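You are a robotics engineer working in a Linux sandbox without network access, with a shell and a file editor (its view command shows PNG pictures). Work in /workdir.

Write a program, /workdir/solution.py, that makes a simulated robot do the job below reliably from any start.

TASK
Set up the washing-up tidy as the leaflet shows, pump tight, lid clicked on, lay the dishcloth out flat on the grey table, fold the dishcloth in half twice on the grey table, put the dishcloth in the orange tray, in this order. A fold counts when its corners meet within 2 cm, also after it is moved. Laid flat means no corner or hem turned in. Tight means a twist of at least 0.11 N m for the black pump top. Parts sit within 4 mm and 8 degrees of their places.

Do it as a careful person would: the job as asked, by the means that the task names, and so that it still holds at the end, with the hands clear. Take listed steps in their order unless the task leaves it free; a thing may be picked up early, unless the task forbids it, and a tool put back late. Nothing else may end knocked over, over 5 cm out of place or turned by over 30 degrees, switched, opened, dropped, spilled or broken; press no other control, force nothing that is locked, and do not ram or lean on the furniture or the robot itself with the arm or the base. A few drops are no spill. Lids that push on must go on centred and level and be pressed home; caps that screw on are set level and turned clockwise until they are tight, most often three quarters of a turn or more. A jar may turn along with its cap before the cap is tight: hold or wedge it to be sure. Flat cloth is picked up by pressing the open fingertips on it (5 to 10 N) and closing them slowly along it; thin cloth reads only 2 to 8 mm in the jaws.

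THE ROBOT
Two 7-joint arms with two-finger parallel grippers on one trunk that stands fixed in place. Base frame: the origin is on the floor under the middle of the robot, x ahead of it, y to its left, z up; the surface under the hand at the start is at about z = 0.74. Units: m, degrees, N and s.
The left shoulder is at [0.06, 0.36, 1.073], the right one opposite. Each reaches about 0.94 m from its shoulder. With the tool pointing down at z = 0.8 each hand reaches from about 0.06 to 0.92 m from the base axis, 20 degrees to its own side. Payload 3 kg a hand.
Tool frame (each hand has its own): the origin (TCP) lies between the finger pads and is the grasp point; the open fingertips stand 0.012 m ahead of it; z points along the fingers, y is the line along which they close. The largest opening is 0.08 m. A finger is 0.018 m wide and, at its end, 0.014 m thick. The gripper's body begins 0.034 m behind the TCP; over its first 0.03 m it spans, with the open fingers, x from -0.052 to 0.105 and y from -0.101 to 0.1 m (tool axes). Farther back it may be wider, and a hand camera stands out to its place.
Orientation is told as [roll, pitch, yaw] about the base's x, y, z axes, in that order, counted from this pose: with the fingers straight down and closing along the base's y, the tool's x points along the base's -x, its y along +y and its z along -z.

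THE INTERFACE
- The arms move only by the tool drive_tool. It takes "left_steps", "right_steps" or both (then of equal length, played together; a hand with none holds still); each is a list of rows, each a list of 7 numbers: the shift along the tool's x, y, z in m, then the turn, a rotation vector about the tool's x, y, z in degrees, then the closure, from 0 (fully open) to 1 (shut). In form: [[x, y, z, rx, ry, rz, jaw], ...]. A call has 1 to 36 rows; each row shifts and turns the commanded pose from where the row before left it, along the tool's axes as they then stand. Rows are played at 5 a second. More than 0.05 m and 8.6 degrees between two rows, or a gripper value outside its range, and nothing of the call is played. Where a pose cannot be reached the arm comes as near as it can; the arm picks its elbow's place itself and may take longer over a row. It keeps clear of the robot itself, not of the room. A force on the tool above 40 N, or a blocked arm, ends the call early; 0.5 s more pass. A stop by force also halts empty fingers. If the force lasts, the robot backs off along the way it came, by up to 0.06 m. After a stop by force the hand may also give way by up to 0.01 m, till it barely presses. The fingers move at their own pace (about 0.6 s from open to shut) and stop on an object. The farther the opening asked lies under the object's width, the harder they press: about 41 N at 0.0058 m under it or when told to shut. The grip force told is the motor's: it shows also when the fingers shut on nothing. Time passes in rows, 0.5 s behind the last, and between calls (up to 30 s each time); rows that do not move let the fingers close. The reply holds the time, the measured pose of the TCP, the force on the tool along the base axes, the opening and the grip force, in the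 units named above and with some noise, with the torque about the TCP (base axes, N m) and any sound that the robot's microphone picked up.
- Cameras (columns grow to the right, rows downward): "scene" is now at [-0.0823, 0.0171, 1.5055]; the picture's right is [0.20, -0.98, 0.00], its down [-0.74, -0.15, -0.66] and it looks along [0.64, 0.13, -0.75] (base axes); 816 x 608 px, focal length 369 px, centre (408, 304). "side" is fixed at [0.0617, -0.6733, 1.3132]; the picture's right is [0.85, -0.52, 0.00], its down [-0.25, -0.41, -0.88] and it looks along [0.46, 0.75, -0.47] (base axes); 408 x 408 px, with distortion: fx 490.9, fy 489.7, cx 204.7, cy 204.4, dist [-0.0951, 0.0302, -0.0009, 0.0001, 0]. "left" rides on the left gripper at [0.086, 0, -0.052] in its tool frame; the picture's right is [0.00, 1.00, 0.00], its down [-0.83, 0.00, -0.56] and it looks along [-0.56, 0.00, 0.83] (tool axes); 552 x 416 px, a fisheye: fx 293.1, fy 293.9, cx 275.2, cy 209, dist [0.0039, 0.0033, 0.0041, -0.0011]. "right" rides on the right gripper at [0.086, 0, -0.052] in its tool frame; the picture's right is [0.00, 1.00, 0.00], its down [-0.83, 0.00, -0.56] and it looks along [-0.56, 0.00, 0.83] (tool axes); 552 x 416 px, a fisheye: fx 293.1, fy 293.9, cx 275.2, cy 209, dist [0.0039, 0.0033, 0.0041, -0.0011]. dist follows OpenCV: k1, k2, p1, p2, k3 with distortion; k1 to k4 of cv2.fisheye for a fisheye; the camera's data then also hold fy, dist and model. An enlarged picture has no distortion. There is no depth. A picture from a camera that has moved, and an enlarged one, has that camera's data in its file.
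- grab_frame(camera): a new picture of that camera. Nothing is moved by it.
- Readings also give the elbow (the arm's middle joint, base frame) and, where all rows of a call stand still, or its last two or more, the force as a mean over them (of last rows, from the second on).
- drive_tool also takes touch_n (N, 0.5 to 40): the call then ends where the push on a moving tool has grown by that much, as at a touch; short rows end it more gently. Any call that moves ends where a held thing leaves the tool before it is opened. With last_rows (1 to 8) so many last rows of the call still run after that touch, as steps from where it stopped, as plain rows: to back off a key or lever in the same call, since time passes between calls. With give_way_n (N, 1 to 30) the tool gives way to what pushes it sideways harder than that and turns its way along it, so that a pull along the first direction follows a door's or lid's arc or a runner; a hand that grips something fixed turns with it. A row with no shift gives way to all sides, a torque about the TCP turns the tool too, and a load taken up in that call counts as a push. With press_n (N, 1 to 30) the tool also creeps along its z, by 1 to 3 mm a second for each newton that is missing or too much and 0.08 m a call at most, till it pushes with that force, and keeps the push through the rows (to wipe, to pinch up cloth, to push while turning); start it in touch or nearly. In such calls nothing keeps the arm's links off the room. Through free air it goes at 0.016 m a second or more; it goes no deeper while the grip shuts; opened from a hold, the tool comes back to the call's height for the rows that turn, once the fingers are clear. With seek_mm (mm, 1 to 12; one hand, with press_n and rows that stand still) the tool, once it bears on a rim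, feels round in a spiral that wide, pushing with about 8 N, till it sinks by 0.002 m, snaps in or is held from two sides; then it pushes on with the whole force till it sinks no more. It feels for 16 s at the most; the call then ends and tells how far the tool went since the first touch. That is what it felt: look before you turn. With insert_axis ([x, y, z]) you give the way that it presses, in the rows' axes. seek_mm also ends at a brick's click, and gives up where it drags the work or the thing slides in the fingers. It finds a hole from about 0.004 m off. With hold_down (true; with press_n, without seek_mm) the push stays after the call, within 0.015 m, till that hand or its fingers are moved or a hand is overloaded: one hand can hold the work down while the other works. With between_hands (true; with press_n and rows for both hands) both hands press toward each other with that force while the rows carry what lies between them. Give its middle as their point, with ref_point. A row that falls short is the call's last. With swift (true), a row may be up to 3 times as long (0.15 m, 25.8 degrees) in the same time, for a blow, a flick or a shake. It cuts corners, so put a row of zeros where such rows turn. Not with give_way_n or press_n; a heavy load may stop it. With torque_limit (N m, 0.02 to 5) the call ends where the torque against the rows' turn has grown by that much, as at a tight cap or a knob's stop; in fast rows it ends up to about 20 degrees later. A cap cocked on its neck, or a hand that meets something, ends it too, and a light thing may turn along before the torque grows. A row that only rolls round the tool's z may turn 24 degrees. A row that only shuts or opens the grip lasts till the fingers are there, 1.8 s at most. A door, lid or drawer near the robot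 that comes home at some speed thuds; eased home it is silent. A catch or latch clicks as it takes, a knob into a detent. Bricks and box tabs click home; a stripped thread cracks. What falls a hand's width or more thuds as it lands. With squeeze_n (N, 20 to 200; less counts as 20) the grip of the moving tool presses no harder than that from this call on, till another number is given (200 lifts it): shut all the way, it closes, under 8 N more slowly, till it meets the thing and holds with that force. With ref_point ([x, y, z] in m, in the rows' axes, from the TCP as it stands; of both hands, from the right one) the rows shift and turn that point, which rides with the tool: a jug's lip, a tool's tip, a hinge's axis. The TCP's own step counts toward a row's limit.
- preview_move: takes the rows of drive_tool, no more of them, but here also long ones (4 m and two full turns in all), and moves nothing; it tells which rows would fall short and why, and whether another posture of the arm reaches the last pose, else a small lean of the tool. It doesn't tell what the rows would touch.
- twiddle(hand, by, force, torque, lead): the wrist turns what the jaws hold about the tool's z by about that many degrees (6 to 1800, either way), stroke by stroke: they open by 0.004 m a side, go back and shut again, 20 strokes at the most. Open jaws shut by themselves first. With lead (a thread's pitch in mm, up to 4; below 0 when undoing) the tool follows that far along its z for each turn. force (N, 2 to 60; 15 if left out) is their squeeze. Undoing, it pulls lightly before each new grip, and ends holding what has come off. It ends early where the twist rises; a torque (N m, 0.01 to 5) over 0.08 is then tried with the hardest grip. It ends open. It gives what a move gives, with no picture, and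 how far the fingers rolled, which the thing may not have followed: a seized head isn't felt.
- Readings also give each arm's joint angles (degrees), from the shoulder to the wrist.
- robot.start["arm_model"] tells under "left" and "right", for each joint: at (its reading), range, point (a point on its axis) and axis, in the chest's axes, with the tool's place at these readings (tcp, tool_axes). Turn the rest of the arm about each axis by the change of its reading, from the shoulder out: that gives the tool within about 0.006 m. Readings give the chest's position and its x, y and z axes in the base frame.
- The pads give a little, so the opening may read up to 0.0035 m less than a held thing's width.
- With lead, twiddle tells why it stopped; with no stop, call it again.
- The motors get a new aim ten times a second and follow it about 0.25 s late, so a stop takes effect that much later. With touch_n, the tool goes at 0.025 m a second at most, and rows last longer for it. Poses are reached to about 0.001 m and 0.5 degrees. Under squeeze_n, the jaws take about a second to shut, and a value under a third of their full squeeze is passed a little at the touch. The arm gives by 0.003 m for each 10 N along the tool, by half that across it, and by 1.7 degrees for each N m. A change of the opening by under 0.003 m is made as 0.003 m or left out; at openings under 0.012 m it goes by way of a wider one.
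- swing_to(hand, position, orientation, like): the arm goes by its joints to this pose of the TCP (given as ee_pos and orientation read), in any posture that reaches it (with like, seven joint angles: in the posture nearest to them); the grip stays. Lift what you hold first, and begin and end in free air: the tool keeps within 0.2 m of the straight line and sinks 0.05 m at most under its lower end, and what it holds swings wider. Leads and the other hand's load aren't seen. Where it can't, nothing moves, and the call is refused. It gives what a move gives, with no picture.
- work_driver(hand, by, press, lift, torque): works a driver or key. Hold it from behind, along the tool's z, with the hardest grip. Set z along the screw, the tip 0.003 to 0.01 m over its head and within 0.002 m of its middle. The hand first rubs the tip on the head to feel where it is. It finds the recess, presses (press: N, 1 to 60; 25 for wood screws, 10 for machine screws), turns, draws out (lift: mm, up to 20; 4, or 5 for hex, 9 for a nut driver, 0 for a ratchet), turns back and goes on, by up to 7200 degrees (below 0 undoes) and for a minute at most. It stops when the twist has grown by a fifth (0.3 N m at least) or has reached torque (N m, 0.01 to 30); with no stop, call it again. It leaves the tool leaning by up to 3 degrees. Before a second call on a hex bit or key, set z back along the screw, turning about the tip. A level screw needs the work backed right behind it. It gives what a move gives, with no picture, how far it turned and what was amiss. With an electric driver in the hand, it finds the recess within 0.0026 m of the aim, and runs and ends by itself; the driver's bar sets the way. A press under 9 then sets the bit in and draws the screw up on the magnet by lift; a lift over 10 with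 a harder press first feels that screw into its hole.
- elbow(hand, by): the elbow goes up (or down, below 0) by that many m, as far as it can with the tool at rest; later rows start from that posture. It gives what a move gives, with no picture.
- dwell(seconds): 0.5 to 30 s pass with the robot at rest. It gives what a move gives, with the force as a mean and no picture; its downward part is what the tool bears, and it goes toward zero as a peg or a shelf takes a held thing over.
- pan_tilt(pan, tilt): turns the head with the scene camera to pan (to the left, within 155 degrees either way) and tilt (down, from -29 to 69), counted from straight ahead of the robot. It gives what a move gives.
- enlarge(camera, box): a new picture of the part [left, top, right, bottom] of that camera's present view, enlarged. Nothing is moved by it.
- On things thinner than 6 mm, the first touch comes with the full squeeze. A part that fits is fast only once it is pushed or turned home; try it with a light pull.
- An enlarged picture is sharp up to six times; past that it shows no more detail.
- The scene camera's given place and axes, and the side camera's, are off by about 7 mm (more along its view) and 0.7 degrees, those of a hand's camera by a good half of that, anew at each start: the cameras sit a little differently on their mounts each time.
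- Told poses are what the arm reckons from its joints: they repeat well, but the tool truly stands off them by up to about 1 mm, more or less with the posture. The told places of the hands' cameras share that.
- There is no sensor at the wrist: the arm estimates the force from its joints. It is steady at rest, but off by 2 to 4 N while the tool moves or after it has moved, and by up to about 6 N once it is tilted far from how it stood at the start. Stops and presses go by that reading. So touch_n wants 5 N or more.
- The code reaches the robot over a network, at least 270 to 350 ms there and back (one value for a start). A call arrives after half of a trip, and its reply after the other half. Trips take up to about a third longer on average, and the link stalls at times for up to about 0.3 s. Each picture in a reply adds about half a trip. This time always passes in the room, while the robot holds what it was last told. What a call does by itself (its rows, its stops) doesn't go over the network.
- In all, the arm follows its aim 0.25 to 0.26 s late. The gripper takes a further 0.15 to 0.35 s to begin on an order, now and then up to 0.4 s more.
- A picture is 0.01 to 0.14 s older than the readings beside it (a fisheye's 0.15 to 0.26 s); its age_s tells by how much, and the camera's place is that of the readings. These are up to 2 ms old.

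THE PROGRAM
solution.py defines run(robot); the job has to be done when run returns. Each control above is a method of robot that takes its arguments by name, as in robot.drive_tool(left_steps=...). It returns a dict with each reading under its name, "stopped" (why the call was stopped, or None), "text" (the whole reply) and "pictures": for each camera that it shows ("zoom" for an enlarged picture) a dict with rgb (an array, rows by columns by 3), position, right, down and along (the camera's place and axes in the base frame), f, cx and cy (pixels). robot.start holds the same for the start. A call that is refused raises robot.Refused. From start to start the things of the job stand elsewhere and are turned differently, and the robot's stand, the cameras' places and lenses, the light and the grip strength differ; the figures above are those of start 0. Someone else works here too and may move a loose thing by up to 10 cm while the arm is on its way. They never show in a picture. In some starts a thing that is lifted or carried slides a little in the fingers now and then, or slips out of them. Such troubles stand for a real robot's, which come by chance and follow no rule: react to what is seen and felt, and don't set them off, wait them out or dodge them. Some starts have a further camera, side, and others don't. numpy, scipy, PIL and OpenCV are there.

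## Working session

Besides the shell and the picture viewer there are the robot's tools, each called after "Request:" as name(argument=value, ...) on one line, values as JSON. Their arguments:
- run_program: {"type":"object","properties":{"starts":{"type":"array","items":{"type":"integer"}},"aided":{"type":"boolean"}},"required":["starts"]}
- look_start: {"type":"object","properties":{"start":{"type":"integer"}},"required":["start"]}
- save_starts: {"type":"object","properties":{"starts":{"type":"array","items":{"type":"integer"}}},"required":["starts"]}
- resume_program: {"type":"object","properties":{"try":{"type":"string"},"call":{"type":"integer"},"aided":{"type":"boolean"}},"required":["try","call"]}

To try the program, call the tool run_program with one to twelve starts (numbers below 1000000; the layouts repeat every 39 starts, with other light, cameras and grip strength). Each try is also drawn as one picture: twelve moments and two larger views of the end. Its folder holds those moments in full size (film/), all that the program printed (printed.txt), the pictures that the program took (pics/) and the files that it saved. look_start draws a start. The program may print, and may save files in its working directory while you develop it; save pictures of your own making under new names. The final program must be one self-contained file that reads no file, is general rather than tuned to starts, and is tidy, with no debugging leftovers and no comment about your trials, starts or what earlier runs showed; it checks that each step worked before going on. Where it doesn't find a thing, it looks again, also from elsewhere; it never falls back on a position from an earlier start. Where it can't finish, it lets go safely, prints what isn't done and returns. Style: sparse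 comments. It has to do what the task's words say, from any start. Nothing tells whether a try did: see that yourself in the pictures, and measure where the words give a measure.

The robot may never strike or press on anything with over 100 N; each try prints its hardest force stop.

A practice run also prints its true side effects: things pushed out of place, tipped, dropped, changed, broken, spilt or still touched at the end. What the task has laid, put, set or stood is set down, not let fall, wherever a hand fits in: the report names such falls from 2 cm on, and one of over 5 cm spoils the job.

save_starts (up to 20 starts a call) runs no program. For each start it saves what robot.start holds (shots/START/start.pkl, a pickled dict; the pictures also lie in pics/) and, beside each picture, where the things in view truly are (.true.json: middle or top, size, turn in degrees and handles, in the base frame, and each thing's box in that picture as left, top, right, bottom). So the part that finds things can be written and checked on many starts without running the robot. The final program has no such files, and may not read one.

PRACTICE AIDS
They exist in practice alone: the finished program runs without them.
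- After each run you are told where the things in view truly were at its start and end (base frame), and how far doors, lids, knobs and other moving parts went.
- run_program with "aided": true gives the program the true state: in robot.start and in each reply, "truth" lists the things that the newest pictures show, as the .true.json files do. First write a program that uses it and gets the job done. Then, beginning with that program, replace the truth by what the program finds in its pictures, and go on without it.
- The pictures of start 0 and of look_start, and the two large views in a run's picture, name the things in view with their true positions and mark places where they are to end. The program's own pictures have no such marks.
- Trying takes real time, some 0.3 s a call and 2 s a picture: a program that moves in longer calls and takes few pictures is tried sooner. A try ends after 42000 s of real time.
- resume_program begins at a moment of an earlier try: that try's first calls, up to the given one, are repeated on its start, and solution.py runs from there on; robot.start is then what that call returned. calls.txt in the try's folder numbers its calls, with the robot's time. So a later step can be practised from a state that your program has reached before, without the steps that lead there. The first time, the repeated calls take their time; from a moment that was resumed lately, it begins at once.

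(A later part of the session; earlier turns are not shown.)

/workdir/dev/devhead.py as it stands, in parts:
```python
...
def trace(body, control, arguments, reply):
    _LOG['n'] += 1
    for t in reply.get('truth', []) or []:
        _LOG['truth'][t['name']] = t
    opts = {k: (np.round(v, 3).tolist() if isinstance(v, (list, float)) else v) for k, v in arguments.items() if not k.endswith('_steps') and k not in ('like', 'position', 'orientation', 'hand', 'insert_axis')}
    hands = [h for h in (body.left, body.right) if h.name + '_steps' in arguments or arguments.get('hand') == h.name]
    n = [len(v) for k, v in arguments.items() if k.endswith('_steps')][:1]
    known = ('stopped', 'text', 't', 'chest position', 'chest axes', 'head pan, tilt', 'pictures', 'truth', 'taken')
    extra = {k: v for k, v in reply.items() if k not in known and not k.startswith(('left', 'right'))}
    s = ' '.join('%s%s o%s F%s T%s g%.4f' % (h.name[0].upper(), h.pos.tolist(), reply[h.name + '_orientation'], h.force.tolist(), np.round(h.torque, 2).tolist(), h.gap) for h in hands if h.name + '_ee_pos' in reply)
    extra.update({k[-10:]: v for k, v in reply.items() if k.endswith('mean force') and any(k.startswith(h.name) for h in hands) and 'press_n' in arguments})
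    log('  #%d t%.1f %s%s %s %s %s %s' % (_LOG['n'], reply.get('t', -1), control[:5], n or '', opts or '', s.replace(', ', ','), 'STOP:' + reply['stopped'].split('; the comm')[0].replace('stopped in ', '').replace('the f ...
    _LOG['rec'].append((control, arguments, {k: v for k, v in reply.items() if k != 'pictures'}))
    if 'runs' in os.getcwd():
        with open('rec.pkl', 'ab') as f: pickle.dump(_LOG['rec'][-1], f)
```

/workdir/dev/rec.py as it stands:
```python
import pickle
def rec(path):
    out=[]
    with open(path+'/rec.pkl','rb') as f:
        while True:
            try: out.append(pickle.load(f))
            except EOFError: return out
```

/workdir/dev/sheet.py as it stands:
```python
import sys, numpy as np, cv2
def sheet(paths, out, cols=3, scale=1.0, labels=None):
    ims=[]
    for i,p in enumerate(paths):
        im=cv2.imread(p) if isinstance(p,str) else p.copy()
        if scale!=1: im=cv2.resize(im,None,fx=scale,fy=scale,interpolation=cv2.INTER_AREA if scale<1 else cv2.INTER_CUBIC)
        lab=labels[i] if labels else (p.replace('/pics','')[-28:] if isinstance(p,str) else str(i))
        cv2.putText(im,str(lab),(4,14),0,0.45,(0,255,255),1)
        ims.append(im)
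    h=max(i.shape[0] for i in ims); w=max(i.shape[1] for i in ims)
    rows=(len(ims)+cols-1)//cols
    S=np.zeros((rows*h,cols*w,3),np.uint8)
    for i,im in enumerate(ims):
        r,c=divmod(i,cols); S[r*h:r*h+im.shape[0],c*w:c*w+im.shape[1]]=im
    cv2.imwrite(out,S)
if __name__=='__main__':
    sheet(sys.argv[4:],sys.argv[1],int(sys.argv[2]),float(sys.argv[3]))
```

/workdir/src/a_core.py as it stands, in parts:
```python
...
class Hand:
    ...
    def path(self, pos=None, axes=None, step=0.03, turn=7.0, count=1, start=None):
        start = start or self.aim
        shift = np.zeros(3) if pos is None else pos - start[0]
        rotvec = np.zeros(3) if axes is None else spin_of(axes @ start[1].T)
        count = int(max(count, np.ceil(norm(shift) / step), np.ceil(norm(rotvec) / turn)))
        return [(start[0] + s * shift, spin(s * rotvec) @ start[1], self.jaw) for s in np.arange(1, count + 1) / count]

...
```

Request:
run_program(starts=[15,54,93,1,44,94,4,14], aided=true)

```text
start 15: the program ran to its end; ended at 161 s after 84 calls; force stops 0; side effects: none; picture: runs/010_start15/film.png
truly, at the start (base frame, m): tidy base middle [0.658, 0.422, 0.751], turned 93.0 degrees; brown soap bottle middle [0.677, 0.209, 0.789], turned 122.0 degrees; brush dish middle [0.359, 0.453, 0.754], turned -62.0 degrees; steel tin middle [0.353, 0.243, 0.777], turned -118.0 degrees; round pot brush middle [0.458, 0.33, 0.772], turned 173.0 degrees; black pump top middle [0.531, 0.362, 0.791], turned -72.0 degrees; wooden tin lid middle [0.568, 0.229, 0.748], turned -129.0 degrees; dishcloth middle [0.588, -0.006, 0.758], its own corners [[0.544, 0.007, 0.741], [0.516, -0.059, 0.758], [0.601, -0.106, 0.745], [0.689, 0.097, 0.741]], 32% lying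 open; grey table top [0.648, 0.09, 0.74], turned -90.0 degrees; tray top [0.559, -0.179, 0.744], turned -90.0 degrees; pump block middle [0.54, 0.365, 0.768], turned -72.0 degrees; orange tray middle [0.559, -0.179, 0.751], turned -90.0 degrees
truly, at the end (base frame, m): tidy base middle [0.658, 0.422, 0.751], turned 92.0 degrees; brown soap bottle middle [0.661, 0.354, 0.795], turned -49.0 degrees; brush dish middle [0.359, 0.453, 0.754], turned -62.0 degrees; steel tin middle [0.353, 0.243, 0.777], turned -118.0 degrees; round pot brush middle [0.458, 0.33, 0.772], turned 173.0 degrees; black pump top middle [0.664, 0.362, 0.828], turned 159.0 degrees; wooden tin lid middle [0.568, 0.229, 0.748], turned -129.0 degrees; dishcloth middle [0.588, -0.006, 0.758], its own corners [[0.544, 0.007, 0.741], [0.516, -0.059, 0.758], [0.601, -0.106, 0.745], [0.689, 0.097, 0.741]], 32% lying open; grey table top [0.648, 0.09, 0.74], turned -90.0 degrees; tray top [0.559, -0.179, 0.744], turned -90.0 degrees; pump block middle [0.54, 0.366, 0.768], turned -73.0 degrees; tidy leaflet middle [0.862, 0.232, 0.873], turned -93.0 degrees

start 54: the program ran to its end; ended at 166 s after 84 calls; force stops 0; side effects: none; picture: runs/010_start54/film.png
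truly, at the start (base frame, m): tidy base middle [0.658, 0.422, 0.751], turned 93.0 degrees; brown soap bottle middle [0.677, 0.209, 0.789], turned 122.0 degrees; brush dish middle [0.359, 0.453, 0.754], turned -62.0 degrees; steel tin middle [0.353, 0.243, 0.777], turned -118.0 degrees; round pot brush middle [0.458, 0.33, 0.772], turned 173.0 degrees; black pump top middle [0.531, 0.362, 0.791], turned -72.0 degrees; wooden tin lid middle [0.568, 0.229, 0.748], turned -129.0 degrees; dishcloth middle [0.588, -0.006, 0.758], its own corners [[0.544, 0.007, 0.741], [0.516, -0.059, 0.758], [0.601, -0.106, 0.745], [0.689, 0.097, 0.741]], 32% lying open; grey table top [0.648, 0.09, 0.74], turned -90.0 degrees; tray top [0.559, -0.179, 0.744], turned -90.0 degrees; pump block middle [0.54, 0.365, 0.768], turned -72.0 degrees; orange tray middle [0.559, -0.179, 0.751], turned -90.0 degrees; tidy leaflet middle [0.862, 0.232, 0.873], turned -93.0 degrees
truly, at the end (base frame, m): tidy base middle [0.658, 0.422, 0.751], turned 93.0 degrees; brown soap bottle middle [0.662, 0.35, 0.795], turned 147.0 degrees; brush dish middle [0.359, 0.453, 0.754], turned -62.0 degrees; steel tin middle [0.353, 0.243, 0.777], turned -118.0 degrees; round pot brush middle [0.458, 0.33, 0.772], turned 173.0 degrees; black pump top middle [0.66, 0.358, 0.83], turned -168.0 degrees; wooden tin lid middle [0.568, 0.229, 0.748], turned -129.0 degrees; dishcloth middle [0.588, -0.006, 0.758], its own corners [[0.544, 0.007, 0.741], [0.516, -0.059, 0.758], [0.601, -0.106, 0.745], [0.689, 0.097, 0.741]], 32% lying open; grey table top [0.648, 0.09, 0.74], turned -90.0 degrees; tray top [0.559, -0.179, 0.744], turned -90.0 degrees; pump block middle [0.54, 0.365, 0.768], turned -72.0 degrees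; tidy leaflet middle [0.862, 0.232, 0.873], turned -93.0 degrees

start 93: the program ran to its end; ended at 163 s after 84 calls; force stops 0; side effects: none; picture: runs/010_start93/film.png
truly, at the start (base frame, m): tidy base middle [0.658, 0.422, 0.751], turned 93.0 degrees; brown soap bottle middle [0.677, 0.209, 0.789], turned 122.0 degrees; brush dish middle [0.359, 0.453, 0.754], turned -62.0 degrees; steel tin middle [0.353, 0.243, 0.777], turned -118.0 degrees; round pot brush middle [0.458, 0.33, 0.772], turned 173.0 degrees; black pump top middle [0.531, 0.362, 0.791], turned -72.0 degrees; wooden tin lid middle [0.568, 0.229, 0.748], turned -129.0 degrees; dishcloth middle [0.588, -0.006, 0.758], its own corners [[0.544, 0.007, 0.741], [0.516, -0.059, 0.758], [0.601, -0.106, 0.745], [0.689, 0.097, 0.741]], 32% lying open; grey table top [0.648, 0.09, 0.74], turned -90.0 degrees; tray top [0.559, -0.179, 0.744], turned -90.0 degrees; orange tray middle [0.559, -0.179, 0.751], turned -90.0 degrees; pump block middle [0.54, 0.365, 0.768], turned -72.0 degrees; tidy leaflet middle [0.862, 0.232, 0.873], turned -93.0 degrees
truly, at the end (base frame, m): tidy base middle [0.66, 0.422, 0.751], turned 94.0 degrees; brown soap bottle middle [0.666, 0.351, 0.795], turned 127.0 degrees; brush dish middle [0.359, 0.453, 0.754], turned -62.0 degrees; steel tin middle [0.353, 0.243, 0.777], turned -118.0 degrees; round pot brush middle [0.458, 0.33, 0.772], turned 173.0 degrees; black pump top middle [0.658, 0.348, 0.831], turned -63.0 degrees; wooden tin lid middle [0.568, 0.229, 0.748], turned -129.0 degrees; dishcloth middle [0.588, -0.006, 0.758], its own corners [[0.544, 0.007, 0.741], [0.516, -0.059, 0.758], [0.601, -0.106, 0.745], [0.689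, 0.097, 0.741]], 32% lying open; grey table top [0.648, 0.09, 0.74], turned -90.0 degrees; tray top [0.559, -0.179, 0.744], turned -90.0 degrees; pump block middle [0.54, 0.365, 0.768], turned -72.0 degrees; tidy leaflet middle [0.862, 0.232, 0.873], turned -93.0 degrees

start 1: the program ran to its end; ended at 184 s after 92 calls; force stops 0; side effects: none; picture: runs/010_start1/film.png
truly, at the start (base frame, m): tidy base middle [0.639, 0.334, 0.751], turned -78.0 degrees; brown soap bottle middle [0.508, 0.442, 0.789], turned -70.0 degrees; brush dish middle [0.359, 0.332, 0.754], turned -24.0 degrees; steel tin middle [0.584, 0.497, 0.777], turned -160.0 degrees; round pot brush middle [0.335, 0.472, 0.772], turned 103.0 degrees; black pump top middle [0.469, 0.185, 0.754], turned 125.0 degrees; wooden tin lid middle [0.37, 0.124, 0.748], turned 59.0 degrees; dishcloth middle [0.548, 0.036, 0.758], its own corners [[0.511, 0.053, 0.741], [0.495, -0.03, 0.761], [0.538, -0.049, 0.741], [0.661, 0.138, 0.741]], 30% lying open; grey table top [0.648, 0.09, 0.74], turned -90.0 degrees; tray top [0.573, -0.156, 0.744], turned -101.0 degrees; pump block middle [0.507, 0.358, 0.768], turned -121.0 degrees; orange tray middle [0.573, -0.156, 0.751], turned -101.0 degrees
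truly, at the end (base frame, m): tidy base middle [0.645, 0.324, 0.751], turned -80.0 degrees; brown soap bottle middle [0.635, 0.392, 0.795], turned 156.0 degrees; brush dish middle [0.359, 0.332, 0.754], turned -24.0 degrees; steel tin middle [0.584, 0.497, 0.777], turned -160.0 degrees; round pot brush middle [0.335, 0.472, 0.772], turned 103.0 degrees; black pump top middle [0.631, 0.384, 0.828], turned -23.0 degrees; wooden tin lid middle [0.37, 0.124, 0.748], turned 59.0 degrees; dishcloth middle [0.548, 0.036, 0.758], its own corners [[0.511, 0.053, 0.741], [0.495, -0.03, 0.761], [0.538, -0.049, 0.741], [0.661, 0.138, 0.741]], 30% lying open; grey table top [0.648, 0.09, 0.74], turned -90.0 degrees; tray top [0.573, -0.156, 0.744], turned -101.0 degrees; pump block middle [0.507, 0.358, 0.768], turned -121.0 degrees; tidy leaflet middle [0.875, 0.28, 0.873], turned -91.0 degrees

start 44: the program ran to its end; ended at 181 s after 92 calls; force stops 0; side effects: none; picture: runs/010_start44/film.png
truly, at the start (base frame, m): tidy base middle [0.697, 0.333, 0.751], turned 71.0 degrees; brown soap bottle middle [0.64, 0.515, 0.789], turned -145.0 degrees; brush dish middle [0.395, 0.522, 0.754], turned 77.0 degrees; steel tin middle [0.413, 0.235, 0.777], turned -12.0 degrees; round pot brush middle [0.429, 0.337, 0.772], turned 83.0 degrees; black pump top middle [0.511, 0.507, 0.754], turned 51.0 degrees; wooden tin lid middle [0.572, 0.243, 0.748], turned 114.0 degrees; dishcloth middle [0.655, 0.064, 0.758], its own corners [[0.624, 0.071, 0.741], [0.581, 0.01, 0.746], [0.639, -0.007, 0.75], [0.664, 0.117, 0.759]], 25% lying open; grey table top [0.698, 0.14, 0.74], turned -90.0 degrees; tray top [0.642, -0.128, 0.744], turned -72.0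 degrees; orange tray middle [0.642, -0.128, 0.751], turned -72.0 degrees; pump block middle [0.552, 0.363, 0.768], turned -121.0 degrees
truly, at the end (base frame, m): tidy base middle [0.699, 0.327, 0.751], turned 73.0 degrees; brown soap bottle middle [0.68, 0.258, 0.795], turned 157.0 degrees; brush dish middle [0.395, 0.522, 0.754], turned 77.0 degrees; steel tin middle [0.413, 0.235, 0.777], turned -12.0 degrees; round pot brush middle [0.429, 0.337, 0.772], turned 83.0 degrees; black pump top middle [0.677, 0.25, 0.827], turned -17.0 degrees; wooden tin lid middle [0.572, 0.243, 0.748], turned 114.0 degrees; dishcloth middle [0.655, 0.064, 0.758], its own corners [[0.624, 0.071, 0.741], [0.581, 0.01, 0.746], [0.639, -0.007, 0.75], [0.664, 0.117, 0.759]], 25% lying open; grey table top [0.698, 0.14, 0.74], turned -90.0 degrees; tray top [0.642, -0.128, 0.744], turned -72.0 degrees; pump block middle [0.552, 0.363, 0.768], turned -121.0 degrees; tidy leaflet middle [0.91, 0.287, 0.873], turned -90.0 degrees; orange tray middle [0.642, -0.128, 0.751], turned -72.0 degrees

start 94: the program ran to its end; ended at 46 s after 25 calls; force stops 0; side effects: st pump is still touched; picture: runs/010_start94/film.png
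truly, at the start (base frame, m): tidy base middle [0.742, 0.347, 0.751], turned -70.0 degrees; brown soap bottle middle [0.582, 0.498, 0.789], turned 58.0 degrees; brush dish middle [0.457, 0.264, 0.754], turned 167.0 degrees; steel tin middle [0.615, 0.32, 0.777], turned -90.0 degrees; round pot brush middle [0.479, 0.463, 0.772], turned -144.0 degrees; black pump top middle [0.565, 0.393, 0.761], turned -52.0 degrees; wooden tin lid middle [0.592, 0.243, 0.748], turned 98.0 degrees; dishcloth middle [0.64, 0.069, 0.757], its own corners [[0.612, 0.088, 0.741], [0.564, 0.029, 0.75], [0.641, -0.039, 0.741], [0.744, 0.175, 0.741]], 32% lying open; grey table top [0.748, 0.14, 0.74], turned -90.0 degrees; tray top [0.7, -0.186, 0.744], turned -95.0 degrees; orange tray middle [0.7, -0.186, 0.751], turned -95.0 degrees; pump block middle [0.599, 0.407, 0.768], turned -84.0 degrees
truly, at the end (base frame, m): tidy base middle [0.742, 0.347, 0.751], turned -70.0 degrees; brown soap bottle middle [0.719, 0.413, 0.795], turned 68.0 degrees; brush dish middle [0.457, 0.264, 0.754], turned 167.0 degrees; steel tin middle [0.615, 0.32, 0.777], turned -90.0 degrees; round pot brush middle [0.479, 0.463, 0.772], turned -144.0 degrees; black pump top middle [0.566, 0.393, 0.761], turned -53.0 degrees; wooden tin lid middle [0.592, 0.243, 0.748], turned 98.0 degrees; dishcloth middle [0.64, 0.069, 0.757], its own corners [[0.612, 0.088, 0.741], [0.564, 0.029, 0.75], [0.641, -0.039, 0.741], [0.744, 0.175, 0.741]], 32% lying open; grey table top [0.748, 0.14, 0.74], turned -90.0 degrees; tray top [0.7, -0.186, 0.744], turned -95.0 degrees; pump block middle [0.599, 0.407, 0.768], turned -84.0 degrees; tidy leaflet middle [0.969, 0.248, 0.873], turned -91.0 degrees
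TROUBLE touched

start 4: the program ran to its end; ended at 71 s after 39 calls; force stops 0; side effects: none; picture: runs/010_start4/film.png
truly, at the start (base frame, m): tidy base middle [0.759, 0.449, 0.751], turned 121.0 degrees; brown soap bottle middle [0.608, 0.539, 0.789], turned -74.0 degrees; brush dish middle [0.462, 0.564, 0.754], turned -55.0 degrees; steel tin middle [0.585, 0.318, 0.777], turned -85.0 degrees; round pot brush middle [0.533, 0.446, 0.772], turned -2.0 degrees; black pump top middle [0.434, 0.436, 0.754], turned -164.0 degrees; wooden tin lid middle [0.506, 0.298, 0.748], turned -26.0 degrees; dishcloth middle [0.666, 0.116, 0.757], its own corners [[0.64, 0.135, 0.741], [0.625, 0.034, 0.764], [0.656, 0.018, 0.752], [0.768, 0.213, 0.741]], 30% lying open; grey table top [0.748, 0.19, 0.74], turned -90.0 degrees; tray top [0.574, -0.051, 0.744], turned -97.0 degrees; orange tray middle [0.574, -0.051, 0.751], turned -97.0 degrees; pump block middle [0.624, 0.462, 0.768], turned -72.0 degrees
truly, at the end (base frame, m): tidy base middle [0.758, 0.449, 0.751], turned 121.0 degrees; brown soap bottle middle [0.608, 0.539, 0.789], turned -74.0 degrees; brush dish middle [0.462, 0.564, 0.754], turned -55.0 degrees; steel tin middle [0.72, 0.51, 0.783], turned -71.0 degrees; round pot brush middle [0.533, 0.446, 0.772], turned -2.0 degrees; black pump top middle [0.434, 0.436, 0.754], turned -164.0 degrees; wooden tin lid middle [0.72, 0.51, 0.823], turned -51.0 degrees; dishcloth middle [0.666, 0.116, 0.757], its own corners [[0.64, 0.135, 0.741], [0.625, 0.034, 0.764], [0.656, 0.018, 0.752], [0.768, 0.213, 0.741]], 30% lying open; grey table top [0.748, 0.19, 0.74], turned -90.0 degrees; tray top [0.574, -0.051, 0.744], turned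 -97.0 degrees; pump block middle [0.624, 0.462, 0.768], turned -72.0 degrees; tidy leaflet middle [0.968, 0.363, 0.873], turned -89.0 degrees

start 14: the program ran to its end; ended at 72 s after 39 calls; force stops 0; side effects: none; picture: runs/010_start14/film.png
truly, at the start (base frame, m): tidy base middle [0.768, 0.286, 0.751], turned -75.0 degrees; brown soap bottle middle [0.517, 0.309, 0.789], turned 78.0 degrees; brush dish middle [0.696, 0.468, 0.754], turned 162.0 degrees; steel tin middle [0.546, 0.475, 0.777], turned 169.0 degrees; round pot brush middle [0.468, 0.216, 0.772], turned 176.0 degrees; black pump top middle [0.475, 0.383, 0.754], turned -86.0 degrees; wooden tin lid middle [0.635, 0.195, 0.748], turned 19.0 degrees; dishcloth middle [0.649, -0.004, 0.758], its own corners [[0.617, 0.012, 0.741], [0.582, -0.039, 0.753], [0.631, -0.091, 0.762], [0.767, 0.088, 0.741]], 29% lying open; grey table top [0.748, 0.09, 0.74], turned -90.0 degrees; tray top [0.542, -0.192, 0.744], turned -81.0 degrees; orange tray middle [0.542, -0.192, 0.751], turned -81.0 degrees; pump block middle [0.633, 0.278, 0.768], turned -68.0 degrees
truly, at the end (base frame, m): tidy base middle [0.769, 0.286, 0.751], turned -75.0 degrees; brown soap bottle middle [0.517, 0.309, 0.789], turned 78.0 degrees; brush dish middle [0.696, 0.468, 0.754], turned 162.0 degrees; steel tin middle [0.788, 0.217, 0.783], turned 90.0 degrees; round pot brush middle [0.468, 0.216, 0.772], turned 176.0 degrees; black pump top middle [0.475, 0.383, 0.754], turned -86.0 degrees; wooden tin lid middle [0.788, 0.217, 0.823], turned 30.0 degrees; dishcloth middle [0.649, -0.004, 0.758], its own corners [[0.617, 0.012, 0.741], [0.582, -0.039, 0.753], [0.631, -0.091, 0.762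], [0.767, 0.088, 0.741]], 29% lying open; grey table top [0.748, 0.09, 0.74], turned -90.0 degrees; tray top [0.542, -0.192, 0.744], turned -81.0 degrees; tidy leaflet middle [0.963, 0.25, 0.873], turned -93.0 degrees; pump block middle [0.633, 0.278, 0.768], turned -68.0 degrees; orange tray middle [0.542, -0.192, 0.751], turned -81.0 degrees
```

```bash
cd /workdir; cat > dev/tw.py <<'E'
import sys; sys.path.insert(0,'/workdir/dev')
from rec import rec
import numpy as np
for d in sys.argv[2:]:
    print(d); out=[]
    for i,(c,a,r) in enumerate(rec('runs/'+d)):
        if i+1<int(sys.argv[1]) or c=='grab_frame': continue
        T={t['name']:t for t in r.get('truth',[])}
        p=T.get('black pump top'); b=T.get('brown soap bottle')
        if not p or not b: continue
        print(i+1,'P' if 'press_n' in a else ' ','z%.4f yaw%4.0f Fz%5.1f Tz%5.2f g%.3f'%(r['left_ee_pos'][2],r['left_orientation'][2],r['left_ft_force'][2],r['left_ft_torque'][2],r['left_finger_gap']),'| pump z%.3f y%4d t%d | bot y%4d t%d z%.3f'%(p['centre'][2],p['yaw'],p['tilt'],b['yaw'],b['tilt'],b['centre'][2]),(r['stopped'] or '')[30:70],r.get('sound',''),[k for k in r if 'hear' in k or 'soun' in k] or '')
E
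python3 dev/tw.py 27 010_start15 | head -48; python3 dev/tw.py 30 010_start93 | head -32;  cut -c1-220 runs/010_start4/log.txt | tail -24
```

```text
010_start15
27   z0.9285 yaw  18 Fz  0.9 Tz 0.01 g0.033 | pump z0.911 y -72 t0 | bot y 122 t0 z0.795   
28   z0.9341 yaw  40 Fz  0.6 Tz 0.03 g0.033 | pump z0.916 y -51 t0 | bot y 122 t0 z0.795   
30   z0.8557 yaw  40 Fz -0.6 Tz 0.00 g0.033 | pump z0.838 y -51 t0 | bot y 122 t0 z0.795  the force on the tool changed by as muc  
32 P z0.8489 yaw  40 Fz  8.4 Tz 0.10 g0.033 | pump z0.831 y -51 t0 | bot y 122 t0 z0.795   
33 P z0.8489 yaw  40 Fz  4.9 Tz 0.08 g0.033 | pump z0.831 y -51 t0 | bot y 122 t0 z0.795   
34 P z0.8489 yaw  18 Fz  4.9 Tz-0.07 g0.033 | pump z0.831 y -73 t0 | bot y 120 t0 z0.795   
35 P z0.8486 yaw  -5 Fz  4.6 Tz 0.15 g0.033 | pump z0.831 y -95 t0 | bot y 117 t0 z0.795   
36 P z0.8484 yaw -28 Fz  4.2 Tz-0.14 g0.033 | pump z0.831 y-118 t0 | bot y 113 t0 z0.795   
37 P z0.8483 yaw -50 Fz  5.4 Tz 0.14 g0.033 | pump z0.830 y-140 t0 | bot y 112 t0 z0.795   
38   z0.8485 yaw -50 Fz  0.0 Tz 0.13 g0.080 | pump z0.830 y-141 t0 | bot y 112 t0 z0.795   
39   z0.8457 yaw  40 Fz -1.1 Tz-0.01 g0.080 | pump z0.830 y-141 t0 | bot y 112 t0 z0.795   
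40   z0.8458 yaw  40 Fz -1.5 Tz-0.04 g0.039 | pump z0.830 y-141 t0 | bot y 112 t0 z0.795   
41 P z0.8455 yaw  40 Fz  6.5 Tz-0.04 g0.039 | pump z0.830 y-140 t0 | bot y 112 t0 z0.795   
42 P z0.8456 yaw  18 Fz  5.5 Tz-0.08 g0.039 | pump z0.830 y-163 t0 | bot y 112 t0 z0.795   
43 P z0.8455 yaw  -5 Fz  5.8 Tz 0.04 g0.039 | pump z0.830 y 175 t0 | bot y 109 t0 z0.795   
44 P z0.8452 yaw -28 Fz  4.6 Tz-0.05 g0.039 | pump z0.830 y 152 t0 | bot y 108 t0 z0.795   
45 P z0.8451 yaw -50 Fz  4.9 Tz 0.07 g0.039 | pump z0.830 y 130 t0 | bot y 107 t0 z0.795   
46   z0.8452 yaw -50 Fz  1.0 Tz 0.04 g0.080 | pump z0.830 y 130 t0 | bot y 107 t0 z0.795   
47   z0.8429 yaw  40 Fz -0.7 Tz 0.07 g0.080 | pump z0.830 y 130 t0 | bot y 107 t0 z0.795   
48   z0.8431 yaw  40 Fz -0.6 Tz 0.07 g0.034 | pump z0.830 y 130 t0 | bot y 107 t0 z0.795   
49 P z0.8430 yaw  40 Fz  5.1 Tz 0.08 g0.034 | pump z0.830 y 130 t0 | bot y 107 t0 z0.795   
50 P z0.8428 yaw  18 Fz  4.2 Tz 0.00 g0.034 | pump z0.829 y 107 t0 | bot y 105 t0 z0.795   
51 P z0.8426 yaw  -5 Fz  5.0 Tz-0.04 g0.034 | pump z0.829 y  85 t0 | bot y 104 t0 z0.795   
52 P z0.8424 yaw -28 Fz  6.9 Tz 0.08 g0.034 | pump z0.829 y  62 t0 | bot y 103 t0 z0.795   
53 P z0.8427 yaw -50 Fz  6.7 Tz-0.04 g0.034 | pump z0.829 y  40 t0 | bot y 103 t0 z0.795   
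54   z0.8427 yaw -50 Fz  0.4 Tz-0.10 g0.080 | pump z0.829 y  40 t0 | bot y 103 t0 z0.795   
55   z0.8403 yaw  40 Fz  0.6 Tz 0.04 g0.080 | pump z0.829 y  40 t0 | bot y 103 t0 z0.795   
56   z0.8414 yaw  40 Fz  4.2 Tz-0.07 g0.039 | pump z0.830 y  40 t2 | bot y 103 t2 z0.796   
57 P z0.8414 yaw  40 Fz  5.9 Tz-0.12 g0.039 | pump z0.830 y  40 t2 | bot y 103 t2 z0.796   
58 P z0.8413 yaw  18 Fz  5.7 Tz-0.13 g0.039 | pump z0.830 y  17 t2 | bot y  99 t2 z0.796   
59 P z0.8410 yaw  -5 Fz  5.4 Tz-0.06 g0.039 | pump z0.830 y  -5 t2 | bot y  83 t2 z0.796   
60 P z0.8411 yaw -28 Fz  5.4 Tz 0.01 g0.039 | pump z0.830 y -28 t2 | bot y  67 t2 z0.796   
61 P z0.8409 yaw -50 Fz  3.4 Tz-0.09 g0.039 | pump z0.829 y -50 t2 | bot y  57 t2 z0.796   
62   z0.8412 yaw -50 Fz -1.1 Tz-0.09 g0.080 | pump z0.829 y -50 t0 | bot y  57 t0 z0.795   
63   z0.8398 yaw  40 Fz  1.5 Tz-0.21 g0.080 | pump z0.829 y -37 t0 | bot y  66 t0 z0.795   
64   z0.8416 yaw  40 Fz  7.0 Tz-0.22 g0.033 | pump z0.829 y -39 t0 | bot y  64 t0 z0.795   
65 P z0.8416 yaw  40 Fz  4.8 Tz-0.20 g0.033 | pump z0.829 y -39 t0 | bot y  64 t0 z0.795   
66 P z0.8416 yaw  18 Fz  5.2 Tz-0.01 g0.033 | pump z0.829 y -61 t0 | bot y  46 t0 z0.795   
67 P z0.8416 yaw  -5 Fz  6.2 Tz 0.09 g0.033 | pump z0.829 y -84 t0 | bot y  26 t0 z0.795   
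68 P z0.8416 yaw -28 Fz  4.2 Tz-0.09 g0.033 | pump z0.829 y-106 t0 | bot y   5 t0 z0.795   
69 P z0.8416 yaw -50 Fz  7.3 Tz 0.07 g0.033 | pump z0.829 y-129 t0 | bot y -15 t0 z0.795   
70   z0.8415 yaw -50 Fz  1.6 Tz 0.06 g0.080 | pump z0.829 y-129 t0 | bot y -15 t0 z0.795   
71   z0.8402 yaw  40 Fz  0.5 Tz-0.10 g0.080 | pump z0.829 y-129 t0 | bot y -15 t0 z0.795   
72   z0.8414 yaw  40 Fz  2.4 Tz 0.09 g0.038 | pump z0.830 y-128 t2 | bot y -14 t2 z0.796   
73 P z0.8414 yaw  40 Fz  4.6 Tz 0.08 g0.038 | pump z0.830 y-128 t2 | bot y -14 t2 z0.796   
74 P z0.8413 yaw  18 Fz  5.6 Tz 0.06 g0.038 | pump z0.830 y-150 t2 | bot y -17 t2 z0.796   
75 P z0.8412 yaw  -5 Fz  3.2 Tz-0.01 g0.038 | pump z0.830 y-173 t2 | bot y -31 t2 z0.796   
010_start93
30   z0.8556 yaw  40 Fz  1.0 Tz 0.14 g0.033 | pump z0.838 y -50 t0 | bot y 142 t0 z0.795  the force on the tool changed by as muc  
32 P z0.8482 yaw  40 Fz  7.5 Tz 0.16 g0.033 | pump z0.831 y -50 t0 | bot y 142 t0 z0.795   
33 P z0.8480 yaw  40 Fz 24.8 Tz 0.13 g0.033 | pump z0.831 y -50 t0 | bot y 142 t0 z0.795   
34 P z0.8481 yaw  18 Fz 26.0 Tz 0.09 g0.033 | pump z0.831 y -73 t1 | bot y 142 t1 z0.795   
35 P z0.8478 yaw  -5 Fz 23.1 Tz 0.05 g0.033 | pump z0.831 y -95 t1 | bot y 142 t1 z0.795   
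36 P z0.8476 yaw -28 Fz 25.2 Tz 0.11 g0.033 | pump z0.831 y-118 t1 | bot y 142 t1 z0.795   
37 P z0.8475 yaw -50 Fz 26.6 Tz 0.06 g0.033 | pump z0.830 y-140 t1 | bot y 142 t1 z0.795   
38   z0.8479 yaw -50 Fz  1.4 Tz 0.03 g0.079 | pump z0.830 y-142 t0 | bot y 140 t0 z0.795   
39   z0.8417 yaw  40 Fz 13.7 Tz 0.08 g0.079 | pump z0.831 y -56 t0 | bot y 142 t0 z0.795   
40   z0.8416 yaw  40 Fz 13.9 Tz 0.02 g0.034 | pump z0.831 y -56 t0 | bot y 142 t0 z0.795   
41 P z0.8414 yaw  40 Fz 25.8 Tz 0.00 g0.034 | pump z0.831 y -56 t0 | bot y 142 t0 z0.795   
42 P z0.8413 yaw  18 Fz 23.0 Tz 0.01 g0.034 | pump z0.831 y -78 t0 | bot y 141 t0 z0.795   
43 P z0.8412 yaw  -5 Fz 25.5 Tz 0.04 g0.034 | pump z0.830 y-101 t0 | bot y 141 t0 z0.795   
44 P z0.8410 yaw -27 Fz 26.0 Tz 0.02 g0.034 | pump z0.830 y-123 t0 | bot y 141 t0 z0.795   
45 P z0.8408 yaw -50 Fz 25.3 Tz 0.11 g0.034 | pump z0.830 y-146 t0 | bot y 140 t0 z0.795   
46   z0.8411 yaw -50 Fz  0.2 Tz 0.07 g0.080 | pump z0.830 y-146 t0 | bot y 140 t0 z0.795   
47   z0.8416 yaw  40 Fz 23.4 Tz 0.06 g0.080 | pump z0.831 y -57 t0 | bot y 141 t0 z0.795   
48   z0.8416 yaw  40 Fz 23.7 Tz 0.06 g0.034 | pump z0.831 y -57 t0 | bot y 141 t0 z0.795   
49 P z0.8416 yaw  40 Fz 25.9 Tz 0.09 g0.034 | pump z0.831 y -57 t0 | bot y 141 t0 z0.795   
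50 P z0.8414 yaw  18 Fz 26.0 Tz 0.11 g0.034 | pump z0.831 y -80 t0 | bot y 141 t0 z0.795   
51 P z0.8413 yaw  -5 Fz 26.3 Tz 0.13 g0.034 | pump z0.831 y-102 t0 | bot y 141 t0 z0.795   
52 P z0.8411 yaw -27 Fz 26.1 Tz-0.02 g0.034 | pump z0.830 y-125 t0 | bot y 141 t0 z0.795   
53 P z0.8410 yaw -50 Fz 26.1 Tz 0.09 g0.034 | pump z0.830 y-148 t0 | bot y 139 t0 z0.795   
54   z0.8410 yaw -50 Fz  1.4 Tz 0.05 g0.080 | pump z0.830 y-148 t0 | bot y 139 t0 z0.795   
55   z0.8416 yaw  40 Fz 26.5 Tz 0.13 g0.080 | pump z0.831 y -59 t0 | bot y 140 t0 z0.795   
56   z0.8415 yaw  40 Fz 25.6 Tz-0.08 g0.034 | pump z0.831 y -58 t0 | bot y 140 t0 z0.795   
57 P z0.8415 yaw  40 Fz 25.7 Tz-0.07 g0.034 | pump z0.831 y -58 t0 | bot y 140 t0 z0.795   
58 P z0.8416 yaw  18 Fz 24.8 Tz 0.09 g0.034 | pump z0.831 y -81 t0 | bot y 140 t0 z0.795   
59 P z0.8414 yaw  -5 Fz 23.0 Tz 0.19 g0.034 | pump z0.831 y-104 t0 | bot y 140 t0 z0.795   
60 P z0.8409 yaw -27 Fz 25.7 Tz-0.01 g0.034 | pump z0.830 y-126 t0 | bot y 140 t0 z0.795   
61 P z0.8407 yaw -50 Fz 24.6 Tz-0.02 g0.034 | pump z0.830 y-149 t0 | bot y 140 t0 z0.795   
  #28 t51.7 swing  L[0.7233,0.5093,0.9531] o[0.0,-0.1,-39.7] F[-0.3,-1.0,0.0] T[0.14,-0.1,0.01] g0.0437  
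  #29 t-1.0 grab_ {'camera': 'left'}   
   TRUE lid [0.723, 0.509, 0.944] yaw -55.0 tilt 0 [0.935, 0.952] 
  #30 t53.8 drive[4]  L[0.7227,0.5088,0.8516] o[0.0,-0.2,-40.2] F[-1.4,0.5,0.2] T[0.04,-0.15,0.09] g0.0437  
  #31 t56.2 drive[7] {'touch_n': 6} L[0.7237,0.5092,0.8333] o[0.0,-0.2,-40.2] F[-0.9,1.2,0.6] T[0.05,-0.15,-0.09] g0.0437 STOP:row 7 (left hand): touch {'stopped in row 7 (left hand)': "the force on the tool changed by a
   short by 0.0003
  #32 t59.0 drive[10] {'press_n': 10} L[0.7236,0.5093,0.833] o[0.2,-0.4,-40.2] F[-1.5,0.1,10.0] T[0.01,-0.14,-0.09] g0.0437  {'mean force': [-1.47, 0.4, 9.07]}
   TRUE tin [0.723, 0.509, 0.783] yaw -74.0 tilt 0 [0.746, 0.821] 
   TRUE lid [0.724, 0.509, 0.824] yaw -56.0 tilt 0 [0.815, 0.832] 
  #33 t61.8 drive[10] {'press_n': 20} L[0.7247,0.5086,0.831] o[0.2,-0.5,-40.2] F[-6.2,-0.5,20.7] T[-0.13,0.0,-0.05] g0.0437  {'heard': 'snap', 'mean force': [-5.31, -0.15, 18.33]}
   TRUE tin [0.724, 0.509, 0.784] yaw -73.0 tilt 0 [0.746, 0.821] 
   TRUE lid [0.725, 0.509, 0.823] yaw -54.0 tilt 0 [0.814, 0.831] 
  #34 t64.6 drive[10] {'press_n': 30} L[0.7258,0.5086,0.8214] o[0.4,-0.7,-40.2] F[-3.2,0.5,25.8] T[-0.07,0.03,0.08] g0.0440  {'mean force': [-5.12, -0.32, 25.44]}
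   TRUE tin [0.725, 0.509, 0.783] yaw -72.0 tilt 0 [0.746, 0.821] 
   TRUE lid [0.725, 0.509, 0.822] yaw -51.0 tilt 0 [0.814, 0.831] 
  #35 t66.6 drive[6]  L[0.7254,0.5085,0.8214] o[0.7,-0.6,-40.2] F[2.8,1.8,9.6] T[-0.12,-0.24,0.12] g0.0440  
   TRUE tin [0.725, 0.509, 0.783] yaw -71.0 tilt 0 [0.746, 0.821] 
   TRUE lid [0.725, 0.509, 0.823] yaw -51.0 tilt 0 [0.814, 0.831] 
  #36 t67.8 drive[2] {'touch_n': 6} L[0.7212,0.5093,0.8216] o[0.3,-0.2,-40.2] F[1.5,0.1,0.8] T[0.01,-0.12,0.01] g0.0440  
  #37 t69.2 drive[1]  L[0.7211,0.5097,0.8213] o[-0.2,0.1,-40.2] F[0.3,0.8,0.4] T[0.1,0.05,0.0] g0.0533  
  #38 t70.8 drive[4]  L[0.7204,0.5102,0.9415] o[-0.2,0.0,-40.2] F[-0.8,0.2,0.6] T[0.11,-0.2,-0.01] g0.0533  
  #39 t-1.0 grab_ {'camera': 'left'}   
   TRUE base [0.758, 0.449, 0.751] yaw 121.0 tilt 0 [0.74, 0.762] 
   TRUE lid [0.72, 0.51, 0.823] yaw -51.0 tilt 0 [0.814, 0.831] 
```

```bash
cd /workdir; sed -i "s/if k not in known and not k.startswith(('left', 'right'))}/if k not in known and not k.startswith(('left', 'right', 'stopped'))}/" dev/devhead.py; for s in 1 44; do grep -A32 "plan pump" runs/010_start$s/log.txt | grep -v "TRUE bottle" | sed -e "s/{'stopped.*//" | cut -c1-170; done; tail -6 runs/010_start94/log.txt | cut -c1-200; ls runs/010_start1/pics | grep png
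```

```text
plan pump 3.01 (-45, np.float64(294.0)) room 0.0026 [ 11.  21.  -1. 122.  32.  75.  26.]
  #20 t34.8 drive[1]  L[0.6239,0.4022,0.94] o[0.0,-0.1,60.0] F[-1.0,0.5,-2.7] T[-0.07,-0.18,0.03] g0.0543  
  #21 t36.6 swing  L[0.4871,0.1881,0.878] o[-0.1,45.0,34.8] F[0.1,-1.3,-0.9] T[0.2,-0.05,-0.18] g0.0543  
  #22 t-1.0 grab_ {'camera': 'left'}   
  #23 t40.4 drive[2] {'touch_n': 8} L[0.4873,0.1879,0.8168] o[-0.1,45.1,34.9] F[-0.1,-1.7,0.3] T[0.2,-0.09,-0.1] g0.0543  
  #24 t-1.0 grab_ {'camera': 'left'}   
  #25 t44.1 drive[3] {'touch_n': 8} L[0.4878,0.189,0.7574] o[-0.1,45.1,34.9] F[-0.3,-2.5,-0.5] T[0.2,0.03,-0.21] g0.0543  
  #26 t46.1 drive[1]  L[0.4877,0.189,0.7574] o[-0.1,45.0,34.9] F[-0.2,-2.6,-0.4] T[0.19,0.03,-0.21] g0.0330  
   TRUE pump [0.469, 0.185, 0.754] yaw 125.0 tilt 90 [0.728, 0.779] 
  #27 t48.2 drive[6]  L[0.4875,0.1885,0.8774] o[-0.1,45.1,34.9] F[0.1,-1.2,-1.5] T[-0.01,-0.08,-0.19] g0.0330  
   TRUE pump [0.469, 0.185, 0.874] yaw 125.0 tilt 90 [0.848, 0.899] 
   REFUSED it found no way there; nothing moved
  #28 t53.8 swing  L[0.624,0.403,0.9338] o[0.1,-45.0,-16.4] F[-1.3,0.6,-1.0] T[-0.27,0.0,0.33] g0.0333  
  #29 t-1.0 grab_ {'camera': 'left'}   
   TRUE pump [0.63, 0.41, 0.917] yaw 141.0 tilt 0 [0.872, 0.962] 
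  #30 t59.8 drive[28] {'touch_n': 5} L[0.6245,0.403,0.8482] o[0.0,-45.0,-16.2] F[-0.9,1.2,0.4] T[-0.32,0.05,0.13] g0.0333 STOP:row 23 (left hand): touch 
   TRUE pump [0.63, 0.41, 0.831] yaw 141.0 tilt 0 [0.786, 0.876] 
  #31 t-1.0 grab_ {'camera': 'left'}   
  #32 t62.4 drive[6] {'press_n': 8} L[0.6245,0.4033,0.848] o[-0.2,-45.1,-16.1] F[-1.4,1.3,7.6] T[-0.38,0.11,0.12] g0.0330  {'mean force': [-1.58, 1.4, 7.16]}
   TRUE pump [0.63, 0.41, 0.831] yaw 141.0 tilt 0 [0.786, 0.876] 
  #33 t64.2 drive[1]  L[0.6245,0.4031,0.8481] o[0.0,-45.0,-16.2] F[-0.9,1.7,-0.5] T[-0.32,0.02,0.11] g0.0600  
   TRUE pump [0.63, 0.41, 0.831] yaw 142.0 tilt 0 [0.786, 0.876] 
  #34 t66.0 drive[4]  L[0.6247,0.4024,0.9349] o[-0.1,-44.9,-16.2] F[-2.0,1.3,-1.6] T[-0.38,-0.02,0.12] g0.0600  
  #35 t-1.0 grab_ {'camera': 'left'}   
   TRUE pump [0.632, 0.409, 0.831] yaw 136.0 tilt 0 [0.786, 0.876] 
  #36 t70.2 swing  L[0.6259,0.403,0.9282] o[0.0,0.2,-124.0] F[-1.2,-0.1,-1.7] T[0.04,-0.12,0.05] g0.0600  
  #37 t-1.0 grab_ {'camera': 'left'}   
  #38 t74.9 drive[3] {'touch_n': 6} L[0.6256,0.4027,0.8481] o[0.1,0.2,-123.9] F[-1.3,2.0,-0.4] T[-0.21,-0.2,-0.05] g0.0600  
plan pump 3.16 (-45, np.float64(294.0)) room 0.0026 [ -6.  24.   1. 118. -31.  77. -26.]
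  #20 t36.1 drive[1]  L[0.6738,0.267,0.9399] o[0.1,-0.1,30.1] F[0.4,0.2,-0.5] T[0.15,-0.06,0.23] g0.0545  
  #21 t38.6 swing  L[0.5189,0.4908,0.878] o[0.0,44.9,-38.9] F[-0.7,-0.4,0.5] T[0.14,-0.25,0.15] g0.0545  
  #22 t-1.0 grab_ {'camera': 'left'}   
  #23 t42.5 drive[2] {'touch_n': 8} L[0.5188,0.4905,0.8175] o[0.1,44.9,-38.7] F[-1.3,0.2,1.9] T[-0.01,-0.32,0.28] g0.0545  
  #24 t-1.0 grab_ {'camera': 'left'}   
  #25 t46.2 drive[3] {'touch_n': 8} L[0.5192,0.4905,0.7583] o[0.1,44.9,-38.7] F[-2.1,-0.2,2.1] T[0.0,-0.4,0.23] g0.0545  
  #26 t48.1 drive[1]  L[0.5192,0.4905,0.7583] o[0.1,44.9,-38.7] F[-1.8,-0.1,1.8] T[0.0,-0.41,0.28] g0.0331  
   TRUE pump [0.511, 0.507, 0.754] yaw 52.0 tilt 90 [0.728, 0.779] 
  #27 t50.1 drive[6]  L[0.5188,0.4902,0.8769] o[0.0,44.9,-38.8] F[-1.7,0.6,1.4] T[-0.08,-0.4,0.15] g0.0331  
   TRUE pump [0.511, 0.507, 0.872] yaw 51.0 tilt 90 [0.847, 0.898] 
  #28 t52.5 swing  L[0.5966,0.3483,0.9351] o[-25.7,-3.7,-60.3] F[1.2,1.5,1.5] T[-0.02,0.15,0.24] g0.0331  
  #29 t54.7 swing  L[0.6742,0.2677,0.9343] o[-0.2,-45.1,-75.9] F[2.0,0.6,0.6] T[0.18,-0.17,0.13] g0.0331  
  #30 t-1.0 grab_ {'camera': 'left'}   
   TRUE pump [0.683, 0.265, 0.917] yaw 81.0 tilt 0 [0.872, 0.962] 
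  #31 t60.7 drive[28] {'touch_n': 5} L[0.6742,0.2678,0.8476] o[-0.2,-45.1,-75.9] F[3.6,1.5,2.6] T[0.19,0.32,-0.07] g0.0329 STOP:row 24 (left hand): touch 
   TRUE pump [0.683, 0.267, 0.831] yaw 83.0 tilt 0 [0.786, 0.876] 
  #32 t-1.0 grab_ {'camera': 'left'}   
  #33 t63.3 drive[6] {'press_n': 8} L[0.6743,0.2675,0.8476] o[-0.2,-45.1,-76.0] F[2.3,1.3,7.1] T[0.21,0.36,-0.06] g0.0329  {'mean force': [2.31, 1.28, 7.17]}
   TRUE pump [0.683, 0.266, 0.831] yaw 83.0 tilt 0 [0.786, 0.876] 
  #34 t65.1 drive[1]  L[0.6743,0.2676,0.8476] o[-0.2,-45.1,-75.9] F[3.6,1.4,2.7] T[0.19,0.33,-0.07] g0.0599  
   TRUE pump [0.683, 0.266, 0.831] yaw 83.0 tilt 0 [0.786, 0.876] 
  #35 t66.8 drive[4]  L[0.6735,0.2671,0.9347] o[-0.3,-45.0,-75.9] F[3.0,0.7,0.2] T[0.14,0.12,-0.15] g0.0599  
  #36 t-1.0 grab_ {'camera': 'left'}   
   TRUE pump [0.683, 0.263, 0.831] yaw 73.0 tilt 0 [0.786, 0.876] 
  #37 t69.9 swing  L[0.6751,0.2655,0.9279] o[-0.2,-0.2,172.8] F[-0.7,-0.3,0.4] T[0.19,-0.04,0.05] g0.0599  
  #38 t-1.0 grab_ {'camera': 'left'}   
  #39 t74.4 drive[3] {'touch_n': 6} L[0.6752,0.2663,0.8474] o[-0.1,-0.2,173.0] F[-0.5,0.4,2.6] T[0.13,-0.06,0.39] g0.0599  
  #21 t38.4 swing  L[0.5567,0.3764,0.8796] o[0.1,51.8,-142.0] F[-3.4,0.9,0.7] T[0.04,-0.4,-0.31] g0.0542  
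  #22 t-1.0 grab_ {'camera': 'left'}   
  #23 t42.1 drive[2] {'touch_n': 8} L[0.5565,0.3765,0.8192] o[0.3,51.8,-141.7] F[-2.3,1.3,-0.7] T[0.23,-0.34,-0.14] g0.0542  
  #24 t-1.0 grab_ {'camera': 'left'}   
  #25 t46.0 drive[3] {'touch_n': 8} L[0.5576,0.3762,0.7667] o[0.7,52.1,-141.3] F[-1.9,0.3,2.5] T[0.18,-0.49,-0.31] g0.0542 STOP:row 3 (left hand): touch {'stopped in row 3 (left hand)': "the force on 
TROUBLE touched
000_left.png
000_right.png
000_scene.png
000_side.png
003_scene.png
004_left.png
008_left.png
010_left.png
017_left.png
023_left.png
027_left.png
029_left.png
037_left.png
040_left.png
045_left.png
047_left.png
116_left.png
```

```bash
cd /workdir; python3 dev/sheet.py dev/v/a.png 3 1.0 runs/010_start1/pics/0{08,10,17,27,29,37,40,45,47}_left.png;  python3 dev/tw.py 39 010_start1 | cut -c1-100 | awk 'NR%2==0'
```

```text
39   z0.8482 yaw-124 Fz -0.3 Tz-0.05 g0.033 | pump z0.831 y 136 t0 | bot y -65 t0 z0.795   
41 P z0.8480 yaw-146 Fz  3.4 Tz 0.05 g0.033 | pump z0.831 y 114 t0 | bot y -66 t0 z0.795   
43 P z0.8476 yaw 169 Fz  6.7 Tz 0.01 g0.033 | pump z0.831 y  69 t0 | bot y -67 t0 z0.795   
45   z0.8478 yaw 146 Fz -2.7 Tz 0.00 g0.080 | pump z0.830 y  46 t0 | bot y -67 t0 z0.795   
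47   z0.8437 yaw-124 Fz -0.5 Tz 0.09 g0.039 | pump z0.831 y  46 t2 | bot y -67 t1 z0.796   
49 P z0.8435 yaw-146 Fz  4.5 Tz 0.07 g0.039 | pump z0.831 y  24 t1 | bot y -68 t1 z0.795   
51 P z0.8431 yaw 168 Fz  4.2 Tz-0.02 g0.039 | pump z0.830 y -22 t1 | bot y -70 t1 z0.795   
53   z0.8429 yaw 146 Fz -1.1 Tz 0.09 g0.080 | pump z0.830 y -44 t0 | bot y -70 t0 z0.795   
55   z0.8413 yaw-124 Fz  3.7 Tz-0.08 g0.034 | pump z0.830 y -37 t0 | bot y -65 t0 z0.795   
57 P z0.8412 yaw-146 Fz  5.8 Tz 0.05 g0.034 | pump z0.830 y -60 t0 | bot y -78 t0 z0.795   
59 P z0.8409 yaw 169 Fz  5.2 Tz-0.06 g0.034 | pump z0.829 y-104 t0 | bot y-110 t0 z0.795   
61   z0.8414 yaw 151 Fz -1.7 Tz-0.04 g0.080 | pump z0.829 y-122 t0 | bot y-128 t0 z0.795   
63   z0.8407 yaw-119 Fz -3.1 Tz 0.05 g0.039 | pump z0.830 y-121 t1 | bot y-127 t1 z0.795   
65 P z0.8407 yaw-141 Fz  3.5 Tz-0.09 g0.039 | pump z0.830 y-143 t1 | bot y-137 t1 z0.795   
67 P z0.8402 yaw 174 Fz  4.2 Tz-0.03 g0.039 | pump z0.830 y 172 t1 | bot y-164 t1 z0.795   
69   z0.8430 yaw 156 Fz -1.1 Tz 0.01 g0.080 | pump z0.829 y 154 t0 | bot y 179 t0 z0.795   
71   z0.8421 yaw-114 Fz -1.0 Tz-0.04 g0.034 | pump z0.830 y 154 t1 | bot y 179 t1 z0.795   
73 P z0.8418 yaw-136 Fz  4.0 Tz 0.02 g0.034 | pump z0.829 y 132 t1 | bot y 179 t1 z0.795   
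75 P z0.8417 yaw 179 Fz  2.8 Tz 0.05 g0.034 | pump z0.829 y  87 t1 | bot y 177 t1 z0.795   
77   z0.8433 yaw 159 Fz -2.7 Tz-0.08 g0.080 | pump z0.829 y  67 t0 | bot y 166 t0 z0.795   
79   z0.8429 yaw-111 Fz -0.8 Tz 0.06 g0.039 | pump z0.829 y  67 t1 | bot y 166 t1 z0.795   
81 P z0.8426 yaw-133 Fz  3.2 Tz 0.02 g0.039 | pump z0.829 y  45 t0 | bot y 163 t0 z0.795   
83 P z0.8422 yaw-178 Fz  4.7 Tz-0.03 g0.039 | pump z0.828 y   0 t1 | bot y 162 t1 z0.795   
85   z0.8441 yaw 159 Fz -1.7 Tz 0.01 g0.080 | pump z0.828 y -23 t0 | bot y 156 t0 z0.795   
87   z0.8432 yaw-111 Fz -0.7 Tz 0.12 g0.034 | pump z0.828 y -23 t0 | bot y 156 t0 z0.795   
89   z0.8430 yaw-111 Fz  0.1 Tz 0.06 g0.080 | pump z0.828 y -23 t0 | bot y 156 t0 z0.795   
```

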